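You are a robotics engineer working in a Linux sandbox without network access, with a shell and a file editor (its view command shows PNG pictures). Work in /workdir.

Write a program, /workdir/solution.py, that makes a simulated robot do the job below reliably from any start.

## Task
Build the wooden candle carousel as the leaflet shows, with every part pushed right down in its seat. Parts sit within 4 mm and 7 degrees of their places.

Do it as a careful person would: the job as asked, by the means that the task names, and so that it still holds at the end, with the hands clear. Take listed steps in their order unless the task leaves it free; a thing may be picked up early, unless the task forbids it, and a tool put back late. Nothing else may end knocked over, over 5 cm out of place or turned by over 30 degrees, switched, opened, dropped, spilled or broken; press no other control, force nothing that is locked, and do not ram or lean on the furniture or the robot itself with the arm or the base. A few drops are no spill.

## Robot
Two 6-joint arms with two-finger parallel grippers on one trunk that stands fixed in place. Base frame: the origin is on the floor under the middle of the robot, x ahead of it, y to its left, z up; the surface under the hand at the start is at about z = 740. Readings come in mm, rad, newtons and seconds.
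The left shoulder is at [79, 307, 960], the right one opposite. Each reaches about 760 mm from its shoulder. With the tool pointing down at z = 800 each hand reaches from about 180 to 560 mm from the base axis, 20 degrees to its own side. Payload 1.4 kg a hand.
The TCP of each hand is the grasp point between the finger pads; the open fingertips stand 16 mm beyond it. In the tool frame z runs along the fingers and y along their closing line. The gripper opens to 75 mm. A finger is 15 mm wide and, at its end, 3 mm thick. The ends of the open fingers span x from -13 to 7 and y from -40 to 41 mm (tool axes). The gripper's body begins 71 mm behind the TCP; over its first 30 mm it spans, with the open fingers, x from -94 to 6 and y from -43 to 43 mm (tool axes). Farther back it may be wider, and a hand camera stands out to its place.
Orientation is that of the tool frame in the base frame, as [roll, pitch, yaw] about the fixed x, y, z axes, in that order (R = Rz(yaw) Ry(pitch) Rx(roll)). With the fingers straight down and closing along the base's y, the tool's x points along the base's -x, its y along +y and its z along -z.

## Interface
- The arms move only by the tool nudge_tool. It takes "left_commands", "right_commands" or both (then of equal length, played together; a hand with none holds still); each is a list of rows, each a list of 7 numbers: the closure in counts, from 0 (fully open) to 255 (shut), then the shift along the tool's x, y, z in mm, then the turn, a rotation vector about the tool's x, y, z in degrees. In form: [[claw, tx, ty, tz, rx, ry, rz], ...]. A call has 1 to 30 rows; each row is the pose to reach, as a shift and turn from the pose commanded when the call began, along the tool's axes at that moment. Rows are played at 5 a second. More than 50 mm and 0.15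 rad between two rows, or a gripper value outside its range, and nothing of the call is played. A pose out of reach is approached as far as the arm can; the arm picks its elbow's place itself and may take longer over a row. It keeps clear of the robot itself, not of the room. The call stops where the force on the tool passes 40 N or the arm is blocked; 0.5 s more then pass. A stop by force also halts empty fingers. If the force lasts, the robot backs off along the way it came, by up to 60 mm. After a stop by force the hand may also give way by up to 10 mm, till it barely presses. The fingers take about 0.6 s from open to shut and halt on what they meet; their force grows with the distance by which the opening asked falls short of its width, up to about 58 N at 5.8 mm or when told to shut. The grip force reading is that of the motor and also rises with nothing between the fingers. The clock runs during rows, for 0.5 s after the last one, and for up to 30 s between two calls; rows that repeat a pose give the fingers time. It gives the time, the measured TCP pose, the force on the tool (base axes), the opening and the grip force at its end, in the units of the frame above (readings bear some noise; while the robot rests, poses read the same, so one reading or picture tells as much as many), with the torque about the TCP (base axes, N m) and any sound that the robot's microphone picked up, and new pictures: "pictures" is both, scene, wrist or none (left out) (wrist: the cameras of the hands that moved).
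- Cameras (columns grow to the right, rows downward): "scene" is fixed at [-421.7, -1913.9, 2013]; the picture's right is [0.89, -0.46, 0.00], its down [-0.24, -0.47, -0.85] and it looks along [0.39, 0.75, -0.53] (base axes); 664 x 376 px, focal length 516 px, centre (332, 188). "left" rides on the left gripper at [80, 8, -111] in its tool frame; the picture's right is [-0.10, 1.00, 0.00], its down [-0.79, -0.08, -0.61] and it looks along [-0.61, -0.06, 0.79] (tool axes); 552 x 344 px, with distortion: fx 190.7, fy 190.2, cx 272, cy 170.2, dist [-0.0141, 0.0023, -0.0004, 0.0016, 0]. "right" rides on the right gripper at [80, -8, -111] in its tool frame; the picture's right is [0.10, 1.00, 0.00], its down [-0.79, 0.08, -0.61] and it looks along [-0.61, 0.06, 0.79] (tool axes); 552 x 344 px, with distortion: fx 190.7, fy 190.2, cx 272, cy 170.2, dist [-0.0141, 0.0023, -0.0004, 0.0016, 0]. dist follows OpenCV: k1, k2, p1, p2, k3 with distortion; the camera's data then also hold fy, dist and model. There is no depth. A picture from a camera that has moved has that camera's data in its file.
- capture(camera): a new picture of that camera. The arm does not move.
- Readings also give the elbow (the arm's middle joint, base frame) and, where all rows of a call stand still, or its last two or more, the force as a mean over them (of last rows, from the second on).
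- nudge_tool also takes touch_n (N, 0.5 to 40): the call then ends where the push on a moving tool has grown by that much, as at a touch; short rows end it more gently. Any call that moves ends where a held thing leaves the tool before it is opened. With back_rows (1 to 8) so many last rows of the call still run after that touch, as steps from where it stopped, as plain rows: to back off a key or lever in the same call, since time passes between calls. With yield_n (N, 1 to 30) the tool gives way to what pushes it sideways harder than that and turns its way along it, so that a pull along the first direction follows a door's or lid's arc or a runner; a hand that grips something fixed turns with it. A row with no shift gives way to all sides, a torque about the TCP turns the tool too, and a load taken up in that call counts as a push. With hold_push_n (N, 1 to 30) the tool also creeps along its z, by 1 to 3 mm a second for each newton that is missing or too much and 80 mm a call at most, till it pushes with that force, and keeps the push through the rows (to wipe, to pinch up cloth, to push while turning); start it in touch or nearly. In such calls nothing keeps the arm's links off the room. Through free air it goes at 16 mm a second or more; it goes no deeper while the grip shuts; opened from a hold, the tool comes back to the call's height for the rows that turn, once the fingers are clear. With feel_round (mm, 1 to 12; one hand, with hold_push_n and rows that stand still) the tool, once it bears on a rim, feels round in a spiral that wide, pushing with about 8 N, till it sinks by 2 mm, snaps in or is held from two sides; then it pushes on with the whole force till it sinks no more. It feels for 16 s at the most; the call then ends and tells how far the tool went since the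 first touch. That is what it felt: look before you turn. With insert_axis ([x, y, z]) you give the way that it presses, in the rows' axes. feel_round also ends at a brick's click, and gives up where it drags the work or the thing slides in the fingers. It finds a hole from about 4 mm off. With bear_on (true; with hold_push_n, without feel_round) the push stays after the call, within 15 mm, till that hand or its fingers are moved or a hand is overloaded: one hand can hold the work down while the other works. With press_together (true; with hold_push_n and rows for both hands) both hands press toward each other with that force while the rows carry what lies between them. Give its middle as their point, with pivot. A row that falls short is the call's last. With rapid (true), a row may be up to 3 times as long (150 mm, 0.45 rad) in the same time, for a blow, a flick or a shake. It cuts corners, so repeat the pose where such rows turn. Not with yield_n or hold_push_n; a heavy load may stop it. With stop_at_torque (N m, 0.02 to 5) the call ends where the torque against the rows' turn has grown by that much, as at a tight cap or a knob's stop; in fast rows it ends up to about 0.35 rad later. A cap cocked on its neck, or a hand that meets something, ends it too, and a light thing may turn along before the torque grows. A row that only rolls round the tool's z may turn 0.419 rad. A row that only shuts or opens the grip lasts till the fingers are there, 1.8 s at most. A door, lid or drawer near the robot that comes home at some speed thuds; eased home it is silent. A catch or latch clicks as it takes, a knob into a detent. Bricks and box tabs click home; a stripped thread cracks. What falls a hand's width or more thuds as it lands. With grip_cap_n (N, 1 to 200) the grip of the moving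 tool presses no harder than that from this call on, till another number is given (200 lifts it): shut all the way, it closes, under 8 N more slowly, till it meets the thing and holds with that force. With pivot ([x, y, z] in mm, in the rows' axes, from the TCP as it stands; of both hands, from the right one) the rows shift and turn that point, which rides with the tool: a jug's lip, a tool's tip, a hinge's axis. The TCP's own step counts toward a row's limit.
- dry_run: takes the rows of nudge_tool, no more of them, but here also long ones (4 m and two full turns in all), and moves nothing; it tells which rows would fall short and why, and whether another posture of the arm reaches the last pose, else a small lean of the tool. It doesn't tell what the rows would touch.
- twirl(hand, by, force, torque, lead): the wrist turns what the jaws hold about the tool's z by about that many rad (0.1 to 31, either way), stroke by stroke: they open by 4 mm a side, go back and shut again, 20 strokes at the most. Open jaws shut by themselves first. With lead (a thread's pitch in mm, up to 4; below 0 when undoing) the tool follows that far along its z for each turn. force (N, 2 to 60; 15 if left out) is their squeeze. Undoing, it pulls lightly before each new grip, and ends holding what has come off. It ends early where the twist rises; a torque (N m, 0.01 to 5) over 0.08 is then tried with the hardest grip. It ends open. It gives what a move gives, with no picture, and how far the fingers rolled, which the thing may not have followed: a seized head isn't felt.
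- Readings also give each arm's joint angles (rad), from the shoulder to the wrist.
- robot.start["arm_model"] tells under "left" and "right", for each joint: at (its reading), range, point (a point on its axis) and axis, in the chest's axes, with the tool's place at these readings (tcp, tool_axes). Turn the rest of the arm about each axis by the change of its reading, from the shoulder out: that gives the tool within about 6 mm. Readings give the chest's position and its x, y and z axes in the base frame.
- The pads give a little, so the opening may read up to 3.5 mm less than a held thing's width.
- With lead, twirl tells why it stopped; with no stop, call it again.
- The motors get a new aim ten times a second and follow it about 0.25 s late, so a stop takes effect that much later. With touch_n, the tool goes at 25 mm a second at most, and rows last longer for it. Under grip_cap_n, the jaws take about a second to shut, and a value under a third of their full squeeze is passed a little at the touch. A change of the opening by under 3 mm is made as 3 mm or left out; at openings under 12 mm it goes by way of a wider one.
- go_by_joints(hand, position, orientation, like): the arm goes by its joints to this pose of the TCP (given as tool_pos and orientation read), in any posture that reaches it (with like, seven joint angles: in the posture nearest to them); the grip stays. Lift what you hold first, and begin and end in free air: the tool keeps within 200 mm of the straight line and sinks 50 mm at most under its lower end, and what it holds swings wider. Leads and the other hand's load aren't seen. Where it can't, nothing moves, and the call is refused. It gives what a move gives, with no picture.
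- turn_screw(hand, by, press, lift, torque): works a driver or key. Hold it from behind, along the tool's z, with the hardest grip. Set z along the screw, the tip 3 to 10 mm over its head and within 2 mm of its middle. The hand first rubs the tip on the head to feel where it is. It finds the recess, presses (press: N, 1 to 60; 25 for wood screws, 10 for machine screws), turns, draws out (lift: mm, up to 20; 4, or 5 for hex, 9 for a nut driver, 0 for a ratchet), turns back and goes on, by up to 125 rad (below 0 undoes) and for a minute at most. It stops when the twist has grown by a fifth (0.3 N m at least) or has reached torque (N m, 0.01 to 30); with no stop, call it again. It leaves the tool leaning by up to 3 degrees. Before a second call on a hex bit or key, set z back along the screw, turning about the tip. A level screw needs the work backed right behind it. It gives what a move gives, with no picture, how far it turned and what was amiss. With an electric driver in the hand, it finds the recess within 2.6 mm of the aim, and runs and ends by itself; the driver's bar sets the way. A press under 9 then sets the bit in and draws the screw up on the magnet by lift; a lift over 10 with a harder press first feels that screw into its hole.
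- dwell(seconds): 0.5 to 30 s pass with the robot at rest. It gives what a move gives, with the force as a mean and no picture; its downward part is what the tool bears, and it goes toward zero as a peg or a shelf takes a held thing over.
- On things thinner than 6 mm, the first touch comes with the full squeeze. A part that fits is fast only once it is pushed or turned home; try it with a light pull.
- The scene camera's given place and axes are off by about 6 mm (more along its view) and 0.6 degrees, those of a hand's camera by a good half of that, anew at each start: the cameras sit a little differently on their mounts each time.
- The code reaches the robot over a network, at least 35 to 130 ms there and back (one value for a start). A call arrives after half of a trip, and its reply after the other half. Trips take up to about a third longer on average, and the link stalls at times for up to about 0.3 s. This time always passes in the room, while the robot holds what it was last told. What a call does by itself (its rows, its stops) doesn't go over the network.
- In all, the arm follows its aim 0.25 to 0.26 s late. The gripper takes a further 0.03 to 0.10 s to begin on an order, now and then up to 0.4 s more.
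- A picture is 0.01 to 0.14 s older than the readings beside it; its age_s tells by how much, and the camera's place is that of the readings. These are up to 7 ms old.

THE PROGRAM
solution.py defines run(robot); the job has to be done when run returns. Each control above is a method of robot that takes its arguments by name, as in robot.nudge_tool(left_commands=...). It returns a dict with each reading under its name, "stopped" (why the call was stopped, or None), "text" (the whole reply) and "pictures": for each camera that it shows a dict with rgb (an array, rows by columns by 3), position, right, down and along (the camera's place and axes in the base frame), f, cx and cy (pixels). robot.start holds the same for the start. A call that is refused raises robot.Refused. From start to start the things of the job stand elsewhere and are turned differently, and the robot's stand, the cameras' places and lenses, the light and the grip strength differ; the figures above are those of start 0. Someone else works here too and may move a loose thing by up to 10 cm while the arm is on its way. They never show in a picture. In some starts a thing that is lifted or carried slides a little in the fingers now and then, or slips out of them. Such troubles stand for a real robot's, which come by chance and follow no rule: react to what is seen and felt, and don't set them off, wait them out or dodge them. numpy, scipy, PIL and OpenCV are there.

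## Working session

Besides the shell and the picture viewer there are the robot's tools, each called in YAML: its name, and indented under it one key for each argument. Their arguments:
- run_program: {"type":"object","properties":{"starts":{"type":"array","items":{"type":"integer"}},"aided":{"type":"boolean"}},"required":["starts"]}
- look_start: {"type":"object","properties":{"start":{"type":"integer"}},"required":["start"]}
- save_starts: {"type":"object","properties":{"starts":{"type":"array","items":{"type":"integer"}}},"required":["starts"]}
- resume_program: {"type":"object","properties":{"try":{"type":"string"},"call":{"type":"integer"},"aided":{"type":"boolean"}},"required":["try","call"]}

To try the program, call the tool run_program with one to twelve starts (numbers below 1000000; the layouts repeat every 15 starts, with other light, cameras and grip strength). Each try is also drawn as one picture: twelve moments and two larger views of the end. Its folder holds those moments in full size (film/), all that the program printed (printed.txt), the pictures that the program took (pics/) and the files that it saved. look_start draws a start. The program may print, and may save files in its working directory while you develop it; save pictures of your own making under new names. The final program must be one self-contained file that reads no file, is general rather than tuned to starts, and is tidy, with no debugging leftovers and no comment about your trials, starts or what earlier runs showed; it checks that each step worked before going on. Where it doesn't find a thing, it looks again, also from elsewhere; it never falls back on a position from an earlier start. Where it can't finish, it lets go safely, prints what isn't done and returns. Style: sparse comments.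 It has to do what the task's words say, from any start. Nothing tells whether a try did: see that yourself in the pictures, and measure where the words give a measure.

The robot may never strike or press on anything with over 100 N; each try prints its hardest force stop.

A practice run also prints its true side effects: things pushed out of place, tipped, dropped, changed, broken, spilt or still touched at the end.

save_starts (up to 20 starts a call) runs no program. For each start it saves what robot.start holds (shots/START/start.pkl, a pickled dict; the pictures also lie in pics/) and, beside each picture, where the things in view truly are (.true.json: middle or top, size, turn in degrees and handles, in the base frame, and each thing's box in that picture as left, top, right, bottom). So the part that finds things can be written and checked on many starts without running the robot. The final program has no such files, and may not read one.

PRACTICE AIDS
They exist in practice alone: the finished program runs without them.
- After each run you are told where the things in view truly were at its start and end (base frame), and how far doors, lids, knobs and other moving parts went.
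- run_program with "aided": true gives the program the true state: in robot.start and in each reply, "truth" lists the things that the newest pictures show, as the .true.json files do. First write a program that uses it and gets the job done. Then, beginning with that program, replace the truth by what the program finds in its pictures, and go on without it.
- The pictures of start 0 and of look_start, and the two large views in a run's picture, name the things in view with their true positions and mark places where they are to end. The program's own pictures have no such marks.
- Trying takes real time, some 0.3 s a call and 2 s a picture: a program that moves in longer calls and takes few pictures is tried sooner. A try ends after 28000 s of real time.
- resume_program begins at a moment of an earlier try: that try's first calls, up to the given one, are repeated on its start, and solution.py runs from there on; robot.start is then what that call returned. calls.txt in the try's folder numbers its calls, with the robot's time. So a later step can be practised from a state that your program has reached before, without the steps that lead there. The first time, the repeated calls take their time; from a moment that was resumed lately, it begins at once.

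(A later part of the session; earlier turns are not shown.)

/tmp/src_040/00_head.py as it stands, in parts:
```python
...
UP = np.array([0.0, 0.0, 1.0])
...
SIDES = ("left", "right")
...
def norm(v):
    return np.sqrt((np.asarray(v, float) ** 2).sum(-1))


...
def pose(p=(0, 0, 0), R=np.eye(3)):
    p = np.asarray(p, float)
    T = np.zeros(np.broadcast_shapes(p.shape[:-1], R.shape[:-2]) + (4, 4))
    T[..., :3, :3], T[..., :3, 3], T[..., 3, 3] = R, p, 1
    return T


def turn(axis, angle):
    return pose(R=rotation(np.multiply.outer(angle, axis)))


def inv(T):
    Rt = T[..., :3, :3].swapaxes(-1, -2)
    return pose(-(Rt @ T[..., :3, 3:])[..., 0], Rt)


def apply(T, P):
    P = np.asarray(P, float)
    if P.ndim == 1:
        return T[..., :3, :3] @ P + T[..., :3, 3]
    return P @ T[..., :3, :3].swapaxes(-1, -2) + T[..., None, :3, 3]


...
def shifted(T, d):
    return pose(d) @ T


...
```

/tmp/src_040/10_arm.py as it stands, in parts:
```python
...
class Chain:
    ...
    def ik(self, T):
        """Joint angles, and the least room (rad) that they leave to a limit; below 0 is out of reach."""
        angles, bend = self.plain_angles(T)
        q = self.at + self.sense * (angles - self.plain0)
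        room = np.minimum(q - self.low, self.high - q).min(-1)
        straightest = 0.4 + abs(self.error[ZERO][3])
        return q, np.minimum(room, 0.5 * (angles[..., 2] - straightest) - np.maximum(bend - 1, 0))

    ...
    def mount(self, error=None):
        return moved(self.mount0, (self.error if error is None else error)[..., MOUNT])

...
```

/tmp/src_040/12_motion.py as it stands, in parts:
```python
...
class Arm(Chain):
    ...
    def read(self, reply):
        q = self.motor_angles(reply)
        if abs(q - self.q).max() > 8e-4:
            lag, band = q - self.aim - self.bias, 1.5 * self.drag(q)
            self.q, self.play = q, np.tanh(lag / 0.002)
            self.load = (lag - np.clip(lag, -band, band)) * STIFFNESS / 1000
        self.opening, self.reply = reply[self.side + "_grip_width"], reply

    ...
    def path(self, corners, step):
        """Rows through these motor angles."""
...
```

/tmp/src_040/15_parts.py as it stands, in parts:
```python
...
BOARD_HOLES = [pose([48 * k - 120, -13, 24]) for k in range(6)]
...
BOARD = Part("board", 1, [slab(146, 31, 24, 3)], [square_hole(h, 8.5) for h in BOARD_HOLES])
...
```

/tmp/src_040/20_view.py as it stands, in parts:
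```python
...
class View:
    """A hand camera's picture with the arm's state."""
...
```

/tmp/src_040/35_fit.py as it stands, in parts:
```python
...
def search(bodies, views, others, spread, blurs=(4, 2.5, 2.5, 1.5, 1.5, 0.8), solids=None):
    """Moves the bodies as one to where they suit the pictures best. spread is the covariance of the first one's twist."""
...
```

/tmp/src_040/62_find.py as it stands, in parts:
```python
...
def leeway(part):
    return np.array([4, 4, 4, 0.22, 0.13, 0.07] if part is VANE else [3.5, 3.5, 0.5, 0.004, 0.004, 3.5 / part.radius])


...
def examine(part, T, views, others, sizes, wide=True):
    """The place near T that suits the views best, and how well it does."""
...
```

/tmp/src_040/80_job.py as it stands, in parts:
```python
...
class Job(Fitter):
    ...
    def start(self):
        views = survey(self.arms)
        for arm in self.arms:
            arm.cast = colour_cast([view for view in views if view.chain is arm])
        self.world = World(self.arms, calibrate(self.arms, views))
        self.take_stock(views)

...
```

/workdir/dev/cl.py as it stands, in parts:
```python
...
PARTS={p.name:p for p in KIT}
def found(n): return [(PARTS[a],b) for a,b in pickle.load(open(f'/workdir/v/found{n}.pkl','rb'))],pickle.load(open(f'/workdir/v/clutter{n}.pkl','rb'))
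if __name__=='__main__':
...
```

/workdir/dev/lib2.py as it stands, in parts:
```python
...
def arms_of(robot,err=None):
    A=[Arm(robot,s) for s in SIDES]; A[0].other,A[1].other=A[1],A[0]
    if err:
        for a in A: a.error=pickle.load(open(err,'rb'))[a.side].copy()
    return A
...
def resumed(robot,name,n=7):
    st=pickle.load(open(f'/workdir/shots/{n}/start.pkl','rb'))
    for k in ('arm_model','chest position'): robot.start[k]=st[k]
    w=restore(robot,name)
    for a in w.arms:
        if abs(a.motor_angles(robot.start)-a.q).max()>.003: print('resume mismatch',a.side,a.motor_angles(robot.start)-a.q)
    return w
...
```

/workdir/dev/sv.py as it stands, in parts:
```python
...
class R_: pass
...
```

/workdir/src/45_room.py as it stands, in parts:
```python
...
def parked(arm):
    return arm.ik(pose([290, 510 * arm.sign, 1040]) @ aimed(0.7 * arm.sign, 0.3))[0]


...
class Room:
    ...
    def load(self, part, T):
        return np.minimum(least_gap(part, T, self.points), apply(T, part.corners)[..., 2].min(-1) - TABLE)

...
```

```bash
cd /workdir; ls runs/*/log.txt 2>/dev/null | tail -30 | tr '\n' ' '; f=$(ls runs/*/log.txt | tail -1); grep -n "seat vane" -A26 $f | tail -40 | cut -c1-220; grep -n "def where" -A8 dev/trace.py;  grep -n "def seen" -A8 dev/trace.py
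```

```text
runs/037_start14/log.txt runs/037_start3/log.txt runs/037_start4/log.txt runs/037_start6/log.txt runs/037_start7/log.txt runs/037_start9/log.txt runs/038_start17/log.txt runs/038_start18/log.txt runs/038_start19/log.txt runs/038_start20/log.txt runs/038_start21/log.txt runs/038_start22/log.txt runs/038_start23/log.txt runs/038_start24/log.txt runs/038_start25/log.txt runs/038_start26/log.txt runs/038_start27/log.txt runs/038_start28/log.txt runs/039_start29/log.txt runs/039_start30/log.txt runs/039_start31/log.txt runs/039_start32/log.txt runs/039_start33/log.txt runs/039_start34/log.txt runs/039_start35/log.txt runs/039_start36/log.txt runs/039_start37/log.txt runs/039_start39/log.txt runs/039_start41/log.txt runs/039_start42/log.txt 708-1706.3    sunk [-0.6  1.1 -6.9] [-0.2  2.5 -0.5] Fz 1.7 w 8.8
709-1707.3     see#207 v337,338 base 0.55 vane* 0.60 hub 0.51 vane 0.47 vane 0.69 vane 0.61 vane 0.56
710-1707.3    entered? [ 0.4  0.2 -7. ] [-0.   1.9 -1.5] Fz 0.1 w 8.8
711-1709.7    pressed [-1.9  0.3 -1.6] [-0.5 -0.5  0.2] Fz 4.7 w 8.8
712-1710.7     see#208 v339,340 base 0.58 vane* 0.61 hub 0.44 vane 0.37 vane 0.62 vane 0.37 vane 0.59
713-1710.7    eased [-1.1 -1.4 -0.5] [ 0.5 -0.6 -2.1] Fz 0.3 w 8.8
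714-1715.6     see#209 v341,342 base 0.56 hub 0.53 vane 0.51 vane 0.54 vane 0.73 vane 0.63 vane 0.56
715-1715.6   released [ 0.2 -0.8 -0.6] [-3.6  1.5 -0.4] Fz -0.0 w 27.2
716-1715.6 ## ck 26 cpu 231 real 3102 rss 255 357
717-1715.6 direct none
718-1715.6 spun none
719-1715.6 fetch right c5.9 w16 at [ 18. -10.  12.] tilt 28->29 from [ 626. -570.  753.] to [ 499. -417.  754.]
720-1715.6 grasp vane right c5.9 w16 at [ 18. -10.  12.] tilt 28->29 from [ 626. -570.  753.] to [ 499. -417.  754.]
721-1740.2     see#210 v343 vane 0.57
722-1741.9     see#211 v344 vane 0.53
723-1752.0     home_in 8 [ 0.  -0.   0.  -0.5 -0.6  0. ] -1.38
--
931:2186.4 seat vane [ 343.5 -182.5  928.9] 1.0
932-2192.1   resync left [ 0.4 -1.8  3.3 -1.2  0.2 -0.3] [ 71.1  32.4  55.6  53.6 123.3  40. ]
933-2194.0     see#266 v398 vane* 0.50 cros 0.55 pill 0.42 hub 0.45 vane 0.57 vane 0.45 vane 0.63 vane 0.65 vane 0.51
934-2196.6   lookout 3507 43 c3.6 hid 0.0 d208 el34 az111
935-2200.0     see#267 v399,400 base 0.74 vane* 0.65 hub 0.52 vane 0.72 vane 0.66 vane 0.65 vane 0.59 vane 0.63
936-2203.5     home_in 2 [ 0.   0.   0.3  0.  -0.1  0. ] 4.13
937-2203.5    homed [ 0.4 -0.3  4.6] [ 0.5 -0.2  0.1] Fz -0.5 w 9.2
938-2203.5     see#268 v401,402 base 0.73 vane* 0.69 hub 0.50 vane 0.70 vane 0.64 vane 0.64 vane 0.55 vane 0.60
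939-2203.5    seen [-0.1 -0.5  4.7] [ 0.7 -0.9 -0. ] Fz -0.5 w 9.2
940-2207.1     home_in 3 [0.  0.  0.4 0.  0.1 0. ] 4.49
941-2207.1    homed [ 0.4 -0.6  5.2] [ 0.7 -1.2  0.1] Fz 0.0 w 9.2
942-2208.4    sunk [ 0.5 -0.  -1.2] [ 1.2 -0.9  0.1] Fz 2.4 w 9.2
943-2209.8    sunk [ -0.4   0.9 -10.4] [ 2.1 -0.5  0.1] Fz 1.5 w 9.2
944-2210.7     see#269 v403,404 base 0.75 vane* 0.69 hub 0.45 vane 0.67 vane 0.65 vane 0.68 vane 0.66 vane 0.62
945-2210.7    entered? [  0.5   0.8 -12.4] [ 3.6 -0.  -0. ] Fz -0.3 w 9.2
946-2212.6    pressed [-2.1 -0.  -2. ] [ 0.2  0.2 -0.1] Fz 3.5 w 9.2
947-2213.6     see#270 v405,406 base 0.75 vane* 0.71 hub 0.39 vane 0.40 vane 0.57 vane 0.64 vane 0.59 vane 0.63
948-2213.6    eased [-0.6  0.6  0.4] [ 0.5 -2.7  0.9] Fz 0.2 w 9.2
949-2218.3     see#271 v407,408 base 0.76 hub 0.46 vane 0.71 vane 0.61 vane 0.65 vane 0.69 vane 0.59 vane 0.66
950-2218.3   released [0.6 0.4 0.5] [ 3.4  2.6 -0.2] Fz -1.6 w 27.2
951-2218.3 ## ck 45 cpu 290 real 3972 rss 258 357
952-2228.8     see#272 v409 base 0.63 cros 0.42 pill 0.27 turn 0.61 cand 0.71 cand 0.56 hub 0.49 vane 0.55 vane 0.65 vane 0.74 vane 0.53 vane 0.37 vane 0.38 tree 0.46
953-2237.1 END cpu 291
31:def where(self,tag,T,point=ORIGIN):
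32-    thing,a=self.thing,self.arm; d=apply(thing.place,point)-apply(T,point)
33-    side=unit(a.place[:3,1]*[1,1,0]); d=np.array([np.cross(side,UP),side,UP])@d
34-    x=['Fz',round(np.linalg.lstsq(a.jacobian(a.q)[:3].T/(STIFFNESS*DRAG)[:,None],(a.q-a.aim-a.bias)/DRAG,rcond=None)[0][2],1),'w',a.opening]
35-    note(tag,d,offset(thing.place,T)[3:]/DEG,*x)
36-def checkpoint(self):
38-    L=eval(open('/workdir/dev/limits').read()) if hasattr(self.arms[0].robot,'capture') else dict(trouble=40)
39-    COUNT.setdefault('t0',now()); step=self.next_step()
26:def seen(self,views,scores):
27-    COUNT['seen']+=1; n=COUNT['seen']
28-    note('    see#%d'%n,'v'+','.join(str(getattr(v,'number','')) for v in views),' '.join(f'{t.part.name[:4]}{"*" if isinstance(t.holder,Arm) else ""} {s:.2f}' for t,s in scores.items()))
29-    for v,tag in zip(views[::-1],'sh'):
30-        v.update(); cv2.imwrite(tag+'%04d.jpg'%n,overlay(v,list(scores),self.world.bodies()),[1,88])
31-def where(self,tag,T,point=ORIGIN):
32-    thing,a=self.thing,self.arm; d=apply(thing.place,point)-apply(T,point)
33-    side=unit(a.place[:3,1]*[1,1,0]); d=np.array([np.cross(side,UP),side,UP])@d
34-    x=['Fz',round(np.linalg.lstsq(a.jacobian(a.q)[:3].T/(STIFFNESS*DRAG)[:,None],(a.q-a.aim-a.bias)/DRAG,rcond=None)[0][2],1),'w',a.opening]
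```

```bash
cd /workdir; cat > /tmp/st.py <<'E'
import glob,re,numpy as np,collections
np.set_printoptions(precision=2,suppress=True,linewidth=200)
eased=collections.defaultdict(list); pressed=collections.defaultdict(list); fz=collections.defaultdict(list); two=collections.defaultdict(list); first=collections.defaultdict(list); hub=[]
lifts=[]; 
for f in sorted(glob.glob('runs/03[6-9]_*/log.txt')):
    part=None; L=open(f).read().split('\n')
    for i,l in enumerate(L):
        m=re.search(r' seat (\w+) ',l)
        if m: part=m[1]
        m=re.search(r'(eased|pressed) \[([^\]]*)\].*Fz (\S+)',l)
        if m:
            (eased if m[1]=='eased' else pressed)[part].append(float(m[2].split()[2]))
            if m[1]=='pressed': fz[part].append(float(m[3]))
        m=re.search(r'see#\d+ v(\S*) .*?(\w+)\* (\S+)',l)
        if m and ',' in m[1]:
            two[m[2]].append(float(m[3]))
            if m[2]=='vane' and float(m[3])<.4: print(f,l[:150])
        if 'in hand' in l: lifts.append((f,L[i-1],L[i-5:i]))
for n,d in (('eased',eased),('pressed',pressed),('fz',fz),('two',two)):
    for k,v in d.items(): print(n,k,len(v),np.sort(v)[:7],np.percentile(v,[5,50,95]))
b=[float(m) for f in glob.glob('runs/03[6-9]_*/log.txt') for m in re.findall(r'boar (\S+)',open(f).read())]
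r=[float(m) for f in glob.glob('runs/03[6-9]_*/log.txt') for m in re.findall(r' rack (\d\S+)',open(f).read())]
print('board',len(b),np.percentile(b,[1,5,25,50,95]),'rack',len(r),np.percentile(r,[1,5,25,50,95]))
E
python3 /tmp/st.py; sed -n 1,16p src/62_find.py; grep -n "^def search" -A32 src/35_fit.py; cat runs/043_start129/printed.txt | head -8; sed -n 1,40p dev/t_board.py
```

```text
runs/036_start12/log.txt 1426.0     see#180 v283,284 base 0.51 vane* 0.38 hub 0.48 vane 0.65
runs/036_start6/log.txt 1349.0     see#148 v251,252 base 0.57 vane* 0.36 hub 0.47
runs/037_start0/log.txt 1444.0     see#181 v307,308 base 0.59 vane* 0.39 hub 0.53 vane 0.57 vane 0.59 vane 0.51
runs/037_start12/log.txt 1294.1     see#150 v259,260 base 0.47 vane* 0.39 hub 0.39
runs/038_start28/log.txt 1448.2     see#172 v286,287 base 0.62 vane* 0.37 hub 0.50 vane 0.65
runs/039_start41/log.txt 1442.0     see#167 v276,277 base 0.57 vane* 0.36 hub 0.31 vane 0.54
eased spindle 89 [-0.7 -0.4 -0.4 -0.3 -0.3 -0.2 -0.1] [-0.26  0.4   1.  ]
eased turntable 88 [0.8 0.8 0.8 0.8 0.8 0.9 0.9] [0.84 1.1  1.46]
eased tree 259 [-0.4 -0.3 -0.2 -0.2 -0.2 -0.2 -0.1] [-0.01  0.2   0.5 ]
eased pillar 204 [-0.1  0.  -0.   0.1  0.1  0.2  0.2] [0.3 1.3 2. ]
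eased candle 360 [-5.1 -4.2 -3.5 -3.4 -3.2 -3.  -2.7] [-1.91 -0.4   0.5 ]
eased crossbar 89 [-0.7 -0.6 -0.5 -0.5 -0.5 -0.5 -0.4] [-0.5  -0.1   1.56]
eased hub 83 [0.6 0.6 0.7 0.8 0.8 0.8 0.8] [0.8  1.3  1.79]
eased vane 445 [-4.9 -4.3 -3.7 -3.5 -3.4 -1.5 -1.3] [-0.3  0.4  1.1]
pressed spindle 45 [-1.8 -1.3 -1.1 -1.1 -1.1 -1.1 -1. ] [-1.1  -0.3   0.96]
pressed turntable 44 [-0.7 -0.6 -0.6 -0.5 -0.5 -0.2 -0.2] [-0.58  0.3   1.19]
pressed tree 130 [-3.3 -3.2 -3.2 -3.1 -3.1 -3.1 -3.1] [-2.96 -1.7  -0.59]
pressed pillar 115 [-1.  -1.  -0.3 -0.3 -0.3 -0.3 -0.3] [-0.3  0.6  2.1]
pressed candle 183 [-5.5 -5.  -4.1 -3.6 -3.3 -3.1 -3.1] [-2.78 -1.1   0.79]
pressed crossbar 47 [-2.  -1.8 -1.8 -1.5 -1.1 -1.1 -1.1] [-1.71 -0.7   1.65]
pressed hub 43 [-0.5 -0.4 -0.3 -0.3 -0.2 -0.2 -0.1] [-0.3  0.6  1.3]
pressed vane 224 [-6.  -5.5 -2.4 -2.1 -2.1 -2.1 -2. ] [-1.88 -0.95 -0.3 ]
fz spindle 45 [5.  5.  5.  5.5 5.7 7.8 7.9] [ 5.1  10.7  12.96]
fz turntable 44 [6.2 6.3 7.  7.2 7.3 7.4 7.4] [7.03 8.45 9.55]
fz tree 130 [-2.1 -1.1 -0.2  1.8  1.9  2.   2.3] [ 2.3   7.8  10.46]
fz pillar 115 [0.8 6.3 6.3 6.5 7.1 8.7 8.7] [ 8.7  13.1  15.43]
fz candle 183 [1.4 3.5 4.  4.7 4.9 5.1 5.1] [ 5.2  10.   14.09]
fz crossbar 47 [4.6 4.7 4.8 5.1 5.1 5.4 5.4] [ 4.89  7.3  11.22]
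fz hub 43 [2.9 3.  3.3 3.3 3.3 3.4 3.4] [3.3  3.9  8.38]
fz vane 224 [2.7 2.8 2.8 2.9 2.9 2.9 3. ] [3.1  4.2  6.67]
two spin 187 [0.56 0.58 0.6  0.61 0.62 0.63 0.63] [0.63 0.73 0.79]
two turn 185 [0.46 0.48 0.48 0.49 0.49 0.5  0.5 ] [0.5  0.6  0.67]
two tree 568 [0.25 0.34 0.38 0.39 0.39 0.4  0.4 ] [0.46 0.62 0.76]
two pill 403 [0.31 0.32 0.33 0.33 0.34 0.34 0.35] [0.49 0.58 0.67]
two cand 723 [0.37 0.41 0.42 0.42 0.42 0.43 0.44] [0.53 0.67 0.77]
two cros 503 [0.53 0.56 0.57 0.57 0.57 0.58 0.58] [0.62 0.71 0.79]
two hub 190 [0.27 0.27 0.29 0.3  0.3  0.31 0.32] [0.33 0.46 0.53]
two vane 1016 [0.36 0.36 0.37 0.38 0.39 0.39 0.4 ] [0.48 0.67 0.77]
board 1051 [0.39 0.45 0.54 0.62 0.84] rack 1144 [0.46 0.56 0.68 0.74 0.85]

# ---------------------------------------------------------------- finding things

CELL = 2.0
LEVELS = np.array([1, 7, 13, 19, 25, 31, 38, 46, 56])
WORKPLACE = (180, -860), (860, 860)
SEATED = np.array([1.2, 1.2, 0.8, 0.015, 0.015, 0.03])


def brass(T, view):
    """How much the view shows brass, and not bare table, where a hub at T has its knob."""
    knob = HUB.surface[HUB.surface[:, 2] > 23]
    P = apply(T, knob)
    shown = (view.sight(P) > 0) & ~HUB.hides(apply(inv(T), view.eye), knob)
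    return np.mean(sample(view.colours, view.project(P)) @ [1, 0, 0, 0, -1] * shown) / 80

115:def search(bodies, views, others, spread, blurs=(4, 2.5, 2.5, 1.5, 1.5, 0.8), solids=None):
116-    """Moves the bodies as one to where they suit the pictures best. spread is the covariance of the first one's twist."""
117-    origin = T = bodies[0][1]
118-    for blur in blurs:
119-        placed = [(shape, T @ inv(origin) @ at) for shape, at in bodies]
120-        outlines = [Outline(view, *body, others + placed[:k] + placed[k + 1:], 3 + 1.5 * np.sqrt(blur * body[0].radius / 30))
121-                    for view in views for k, body in enumerate(placed)]
122-        twists = RANDOM.multivariate_normal(np.zeros(6), spread, 300, check_valid="ignore")
123-        merit = likeness([o for o in outlines if len(o.P)], T, moved(T, twists), blur)
124-        if solids is not None:
125-            merit -= 0.02 * np.maximum(intrusion(bodies[0][0], moved(T, twists), solids) - 1.5, 0)
126-        best = twists[np.argsort(-merit)[:20]]
127-        T, spread = moved(T, best[:6].mean(0)), 0.9 * np.cov(best.T) + 0.1 * spread
128-    return T
129-
130-
131-def agreement(seen):
132-    """The share of the edges that were found, for each shape."""
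133-    return seen[..., 1].sum(-1) / (seen[..., 0].sum(-1) + 5)
At 1292 s, vane: it doesn't sit right; planning anew.
At 1365 s, vane: a thing had to be looked for; planning anew.
At 1530 s, vane: a thing had to be looked for; planning anew.
At 1681 s, vane: the fingers missed; planning anew.
At 1738 s, vane: a thing had to be looked for; planning anew.
At 1817 s, vane: a thing had to be looked for; planning anew.
At 1891 s, vane: no grasp; planning anew.
At 1895 s, vane: no grasp; planning anew.
exec(open('/workdir/dev/sv.py').read())
for n in (0,3,8,9,12):
    A,V,T,P=calibrated(n); F=pickle.load(open(f'v/found{n}.pkl','rb')); parts={p.name:p for p in KIT}; K=[(parts[a],b) for a,b in F]
    T0=next(b for a,b in K if a is BOARD); O=[k for k in K if k[0] is not BOARD]; out=[]
    for h in (23.5,24.5,25.5,26.5):
      for x,y in ((146,31),):
        B=Part("board", 1, [slab(x, y, h, 3)], [square_hole(pose([48 * k - 120, -13, h]), 8.5) for k in range(6)])
        pl,s=examine(B,T0,V,O,np.array([2,2,.3,.002,.002,.01]),False); out.append(f'{h}:{s:.2f} z{pl[2,3]-740:.1f}')
    print(n,out)
```

```bash
cd /workdir; cat dev/resurvey.py dev/ld.py dev/sv.py | cut -c1-260; sed -n 1,50p src/20_view.py; grep -n "^def twist_spread" -A8 src/*.py; grep -n "^def best_views" -A10 src/*.py; grep -n "^def find(" -A32 src/62_find.py; cat runs/043_start133/pics/1066_right.json
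```

```text
# replays the survey of a run: calibrated('037:4')
exec(open('/workdir/dev/t_find.py').read().split("if __name__")[0])
import json
from PIL import Image
def survey_of(key):
    run,n=key.split(':'); d=f'/workdir/runs/{run}_start{n}'; rb=R_(); rb.start=pickle.load(open(d+'/start.pkl','rb'))
    A=arms_of(rb); S=[l.split() for l in open(d+'/sends.txt')]; V=[]
    times=[float(l.split()[1]) for l in open(d+'/calls.txt') if l[0].isdigit() and 'capture' in l]
    for f in sorted(glob.glob(d+'/pics/*.png'),key=lambda f:int(os.path.basename(f).split('_')[0]))[3:3+2+2*len(SURVEY)]:
        k,side=os.path.basename(f)[:-4].split('_'); t=times[len(V)]
        while S and float(S[0][1])<=t+.01:
            s=S.pop(0); a=A[0 if s[0]=='1' else 1]; x=np.array(s[4:34],float).reshape(5,6)
            a.q,a.play=x[3],np.tanh((x[3]-x[2]-x[4])/.002)
        a=A[SIDES.index(side)]; pic=json.load(open(f[:-3]+'json')); pic['rgb']=np.array(Image.open(f).convert('RGB'))
        V.append(View(pic,a,a.q,a.play,a.opening))
    return A,V,truths(int(n))+list(rb.start.get('truth',[]))
def calibrated(key):
    A,V,T=survey_of(key); f=f'/workdir/v/cal{key}.pkl'
    for a in A: a.cast=colour_cast([v for v in V if v.chain is a])
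    if not os.path.exists(f):
        P=calibrate(A,V); pickle.dump((P,[a.error for a in A],[v.rest for v in V]),open(f,'wb'))
    P,E,R=pickle.load(open(f,'rb'))
    for a,e in zip(A,E): a.error=e.copy()
    for v,r in zip(V,R): v.rest=r; v.update()
    return A,V,T,P
if __name__=='__main__' and sys.argv[0].endswith('resurvey.py'):
  for key in sys.argv[1:]:
    A,V,T,P=calibrated(key); t0=time.time()
    F=find_kit(V,[],KIT); known=[(p,pl) for p,pl,s in F]; S=[s for *_,s in F]
    print(key,report(known,S,T),'%.0fs'%(time.time()-t0),flush=True)
import sys,pickle,glob,time,os
for f in sorted(glob.glob('/workdir/src/*.py')): exec(compile(open(f).read(),f,'exec'))
np.set_printoptions(suppress=True,linewidth=200,precision=1)
def oldviews(run,C=None):
    st,L=pickle.load(open(f'/workdir/runs/{run}/log.pkl','rb'))
    C=C or {s:Chain(st,s) for s in SIDES}; W=[]
    for side,p,R,r,*tag in L:
        for cam,pic in r['pictures'].items():
            if cam=='scene': continue
            c=C[cam]; q=c.motor_angles(r); play=np.tanh((q-c.ik(pose(p,R))[0])/0.002) if cam==side else 0*q
            v=View(pic,c,q,play,r[cam+'_grip_width']); v.tag=tag[0] if tag else ''; v.truth=r.get('truth'); W.append(v)
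    return st,C,W
def showerr(C):
    for s,c in C.items():
        e=c.error; print(s,'zero',e[ZERO]*1e3,'sag',e[SAG]*1e3,'play',e[PLAY]*1e3,'load',e[LOAD]*1e3,'\n   stand',e[STAND]*[1,1,1,1e3,1e3,1e3],'link',e[LINK]*1e3,'mount',e[MOUNT]*[1,1,1,1e3,1e3,1e3],'lens',e[LENS]*[1e3,1,1])
exec(open('/workdir/dev/lib2.py').read())
class R_: pass
def survey_of(n):
    st,L,TR,AS=pickle.load(open(f'/workdir/runs/{"031" if n<8 else "032"}_start{n}/survey.pkl','rb')); rb=R_(); rb.start=st
    A=arms_of(rb); C={a.side:a for a in A}
    for a,d in zip(A,AS): a.__dict__.update(d)
    V=[View(p,C[s],q,pl,o) for s,p,q,pl,o in L]
    T={}
    for t in truths(n)+[t for t in TR]: T[(t['name'],tuple(np.round(np.array(t['centre'])/3)))]=t
    return A,V,sorted(T.values(),key=lambda t:t['name'])
def calibrated(n):
    A,V,T=survey_of(n); f=f'/workdir/v/cal{n}.pkl'
    if not os.path.exists(f):
        t=time.time(); P,ag=calibrate(A,V); pickle.dump((P,[a.error for a in A],[v.rest for v in V],ag),open(f,'wb')); print(n,'%.0fs'%(time.time()-t),'agreed',ag.min(0).round(),np.median(ag,0).round())
    P,E,R,ag=pickle.load(open(f,'rb'))
    for a,e in zip(A,E): a.error=e.copy()
    for v,r in zip(V,R): v.rest=r; v.update()
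    for a in A: a.cast=colour_cast([v for v in V if v.chain is a])
    return A,V,T,P

# ---------------------------------------------------------------- pictures

BARE = 4


def ramp(x, low, high):
    return np.clip((x - low) / (high - low), 0, 1)


def sample(image, uv, how=cv2.INTER_LINEAR):
    shape = uv.shape[:-1]
    flat = uv.reshape(-1, 2).astype(np.float32)
    grid = np.resize(flat, (len(flat) // 512 + 1, 512, 2))
    out = cv2.remap(image, grid, None, how, borderMode=cv2.BORDER_REPLICATE)
    return out.reshape((-1,) + image.shape[2:])[:len(flat)].reshape(shape + image.shape[2:])


def edges(rgb, contrast):
    """Strength and doubled direction of the edges, as two numbers a pixel."""
    image = cv2.GaussianBlur(rgb.astype(np.float32), (0, 0), 0.6)
    gx, gy = (cv2.Scharr(image, -1, *d, scale=1 / 32) for d in ((1, 0), (0, 1)))
    xx, yy, xy, light = (cv2.transform(a, np.ones((1, 3))) for a in (gx * gx, gy * gy, gx * gy, image))
    return np.dstack([xx - yy, 2 * xy]) / (xx + yy + (contrast * (light / 3 + 60)) ** 2)[..., None]


class View:
    """A hand camera's picture with the arm's state."""

    def __init__(self, picture, chain, q, play, opening):
        self.chain, self.q, self.play, self.opening = chain, q, play, opening
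        self.rgb = np.asarray(picture["rgb"])
        self.lens = np.array([picture["f"], picture.get("fy", picture["f"]), picture["cx"], picture["cy"]])
        self.dist = np.array(picture.get("dist", np.zeros(5)), float)
        self.rest = chain.error[REST].copy()
        self.other_hand = hand_bodies(chain.other.place, chain.other.opening)
        self.update()

    def update(self):
        e = self.chain.error.copy()
        e[REST] = self.rest
        self.hand = self.chain.hand(self.q, self.play, e)
        self.camera = self.hand @ self.chain.mount()
        self.eye = self.camera[:3, 3]
        self.focal, self.centre = self.lens[:2] * (1 + e[LENS][0]), self.lens[2:] + e[LENS][1:]

    def jacobian(self):
        """The camera's shift, turn and lens by the arm's errors."""
        return np.r_[self.chain.error_jacobian(self.q, self.play, True), np.eye(ERRORS)[LENS]]

src/62_find.py:141:def twist_spread(part, T, sizes):
src/62_find.py-142-    """The covariance of the twist of a part that may shift and turn so much about its middle, along its level axes."""
src/62_find.py-143-    axes = turn(UP, np.arctan2(T[1, 0], T[0, 0]))[:3, :3]
src/62_find.py-144-    A = carried(-T[:3, :3] @ part.middle) @ np.kron(np.eye(2), axes) * sizes
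src/62_find.py-145-    return A @ A.T
src/62_find.py-146-
src/62_find.py-147-
src/62_find.py-148-def examine(part, T, views, others, sizes, wide=True):
src/62_find.py-149-    """The place near T that suits the views best, and how well it does."""
src/62_find.py:136:def best_views(views, part, T, count):
src/62_find.py-137-    sight = np.array([view.sight(apply(T, part.corners[::len(part.corners) // 12 + 1])).mean() for view in views])
src/62_find.py-138-    return [views[k] for k in np.argsort(-sight)[:count] if sight[k] > 0.25 * sight.max()]
src/62_find.py-139-
src/62_find.py-140-
src/62_find.py-141-def twist_spread(part, T, sizes):
src/62_find.py-142-    """The covariance of the twist of a part that may shift and turn so much about its middle, along its level axes."""
src/62_find.py-143-    axes = turn(UP, np.arctan2(T[1, 0], T[0, 0]))[:3, :3]
src/62_find.py-144-    A = carried(-T[:3, :3] @ part.middle) @ np.kron(np.eye(2), axes) * sizes
src/62_find.py-145-    return A @ A.T
src/62_find.py-146-
192:def find(relief, part, count, known, centre, reach):
193-    """Up to so many parts that aren't yet known: their places, and how well they suit the pictures."""
194-    found, tried = [], []
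195-    for stage, least in ((STORED, 0.5 if part is VANE else 0.38), ("usual", 0.52), (BUILT, 0.47), ("usual", 0.47),
196-                         ("fallen", 0.47), ("wider", 0.36)):
197-        if len(found) == count:
198-            break
199-        others = known + [(part, T) for T, _ in found]
200-        if stage in (STORED, BUILT):
201-            store, seats = stage.get(part, (None, ()))
202-            tried += [examine(part, at @ seat, relief.views, others, SEATED, False) for shape, at in known if shape is store
203-                      for seat in seats if norm(apply(at @ seat, part.middle)[:2] - centre[:2]) < reach]
204-        elif stage == "wider":
205-            likely = [T for T, _ in sorted(tried, key=lambda t: -t[1]) if all(overlap(part, T, *body) < 0.3 for body in others)]
206-            tried += [examine(part, T, relief.views, others, leeway(part) * [4, 1.5, 1, 1, 1, 1.5]) for T in likely[:4] * 2]
207-        else:
208-            ways, wanted = stances(part, stage == "usual"), count - len(found) + 2
209-            for rests in [ways] if part is VANE else [[way] for way in ways]:
210-                guesses = relief.guesses(part, rests, centre, reach, wanted * (5 if part is VANE else 2))
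211-                tried += [examine(part, T, relief.views, others, leeway(part)) for T in guesses]
212-        rated = [(T, score - 0.12 * ramp(norm((T[:3, 3] - centre)[:2]), 300, 500)) for T, score in tried]
213-        for T, score in sorted(rated, key=lambda t: -t[1]):
214-            if len(found) < count and score > least and score - oddness(part, T, others) > least:
215-                found.append((T, score))
216-                others.append((part, T))
217-                relief.erase(part, T)
218-    return found
219-
220-
221-def find_kit(views, known, wanted):
222-    """Looks all over the table for the parts that are wanted besides the known ones."""
223-    relief, found = Relief(views, *WORKPLACE), []
224-    for body in known:
{"position": [386.0, -307.5, 906.4], "right": [-0.0991, 0.995, 0.0072], "down": [0.6883, 0.0633, 0.7227], "along": [0.7187, 0.0766, -0.6911], "f": 190.7, "cx": 272.0, "cy": 170.2, "fy": 190.2, "dist": [-0.0141, 0.0023, -0.0004, 0.0016, 0], "model": "radial", "age_s": 0.041}
```

```bash
cd /workdir; export OMP_NUM_THREADS=1 OPENBLAS_NUM_THREADS=1; cat > dev/t_along.py <<'E'
exec(open('/workdir/dev/sv.py').read())
import json
from PIL import Image
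np.set_printoptions(suppress=True,linewidth=200,precision=2)
def view(A,f,opening):
    side=f[:-5].split('_')[-1]; a=A[SIDES.index(side)]; j=json.load(open(f)); j['rgb']=np.array(Image.open(f[:-4]+'png').convert('RGB'))
    C=pose(j['position'],np.array([j['right'],j['down'],j['along']]).T); u,_,v=np.linalg.svd(C[:3,:3]); C[:3,:3]=u@v
    a.q=a.ik(C@inv(a.mount()))[0]; a.other.q=parked(a.other)
    return View(j,a,a.q,np.zeros(6),opening)
def came(views,T,hole,shift,others):
    way=np.sign(apply(inv(T),hole)[0])*-T[:3,1]
    guesses=[shifted(pose(hole)@turn(way,a)@pose(-hole)@T,shift) for a in (0,0.07,0.14)]
    return examine(BOARD,T,views,others,leeway(BOARD))[1],[examine(BOARD,G,views,others,np.array([3,3,5,0.08,0.04,0.04]))[1] for G in guesses]
for d in sys.argv[1:]:
    n=int(d.split('start')[1])%15; rb=R_(); rb.start=pickle.load(open(f'/workdir/shots/{n}/start.pkl','rb')); A=arms_of(rb)
    B=next(T for a,T in pickle.load(open(f'/workdir/v/found{n}.pkl','rb')) if a=='board')
    fs=sorted(glob.glob(f'/workdir/runs/{d}/pics/*_[lr]*.json'),key=lambda f:int(os.path.basename(f).split('_')[0]))
    def tcp(f):
        j=json.load(open(f)); return np.array(j['position'])+np.array([j['right'],j['down'],j['along']]).T@np.array([0,-4,137.])
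    for f,g in zip(fs[len(fs)//2:],fs[len(fs)//2+1:]):
        k,l=(int(os.path.basename(x).split('_')[0]) for x in (f,g))
        p=apply(inv(B),tcp(g)); 
        if f[-10:]!=g[-10:] or not 4<l-k<22 or abs(p[0])>135 or abs(p[1])>50 or not 45<p[2]<90: continue
        v0,v1=view(A,f,27),view(A,g,9)
        T,s=max((examine(BOARD,B,[v0],[],np.array([9,9,6,.03,.03,.03])) for _ in range(4)),key=lambda x:x[1])
        holes=apply(T,np.array([h[:3,3] for h in BOARD_HOLES])); hole=holes[norm(holes-tcp(g)).argmin()]
        t=time.time(); h0,h1=came([v1],T,hole,UP*32,[])
        print(d,k,l,'before %.2f'%s,'stays %.2f'%h0,'came',np.array(h1),'%.1fs'%(time.time()-t),flush=True)
E
(timeout 100 python3 dev/t_along.py 043_start133 043_start112 043_start113 043_start114 043_start122 043_start123 043_start125 043_start127 > /tmp/o1 2>&1 &  timeout 100 python3 dev/t_along.py 040_start100 040_start101 040_start102 040_start103 040_start104 040_start105 040_start106 040_start107 040_start108 040_start109 > /tmp/o2 2>&1; wait); cat /tmp/o1 /tmp/o2
```

```text
043_start133 1061 1066 before 0.53 stays 0.23 came [0.53 0.53 0.54] 0.3s
043_start114 1126 1132 before 0.58 stays 0.62 came [0.35 0.   0.  ] 0.2s
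043_start122 890 899 before 0.57 stays 0.70 came [0.19 0.19 0.18] 0.3s
043_start125 1048 1064 before 0.00 stays 0.29 came [0. 0. 0.] 0.1s
043_start125 1097 1116 before 0.27 stays 0.24 came [0.15 0.16 0.08] 0.3s
043_start125 1209 1222 before 0.22 stays 0.22 came [0.26 0.22 0.2 ] 0.3s
040_start100 1116 1122 before 0.31 stays 0.27 came [0.25 0.26 0.27] 0.3s
040_start101 1100 1109 before 0.46 stays 0.45 came [0.23 0.2  0.42] 0.3s
040_start101 1233 1238 before 0.72 stays 0.24 came [0.23 0.14 0.21] 0.4s
040_start101 1240 1246 before 0.28 stays 0.27 came [0.31 0.21 0.22] 0.3s
040_start103 1070 1080 before 0.58 stays 0.58 came [0.31 0.27 0.28] 0.3s
040_start105 971 979 before 0.30 stays 0.26 came [0.28 0.28 0.26] 0.3s
040_start105 1013 1027 before 0.39 stays 0.48 came [0.22 0.26 0.23] 0.3s
040_start106 930 938 before 0.50 stays 0.53 came [0.27 0.27 0.26] 0.3s
040_start106 973 981 before 0.56 stays 0.59 came [0.23 0.3  0.14] 0.3s
040_start107 932 944 before 0.61 stays 0.68 came [0.26 0.23 0.21] 0.3s
040_start108 1160 1170 before 0.55 stays 0.49 came [0.2  0.16 0.17] 0.2s
```

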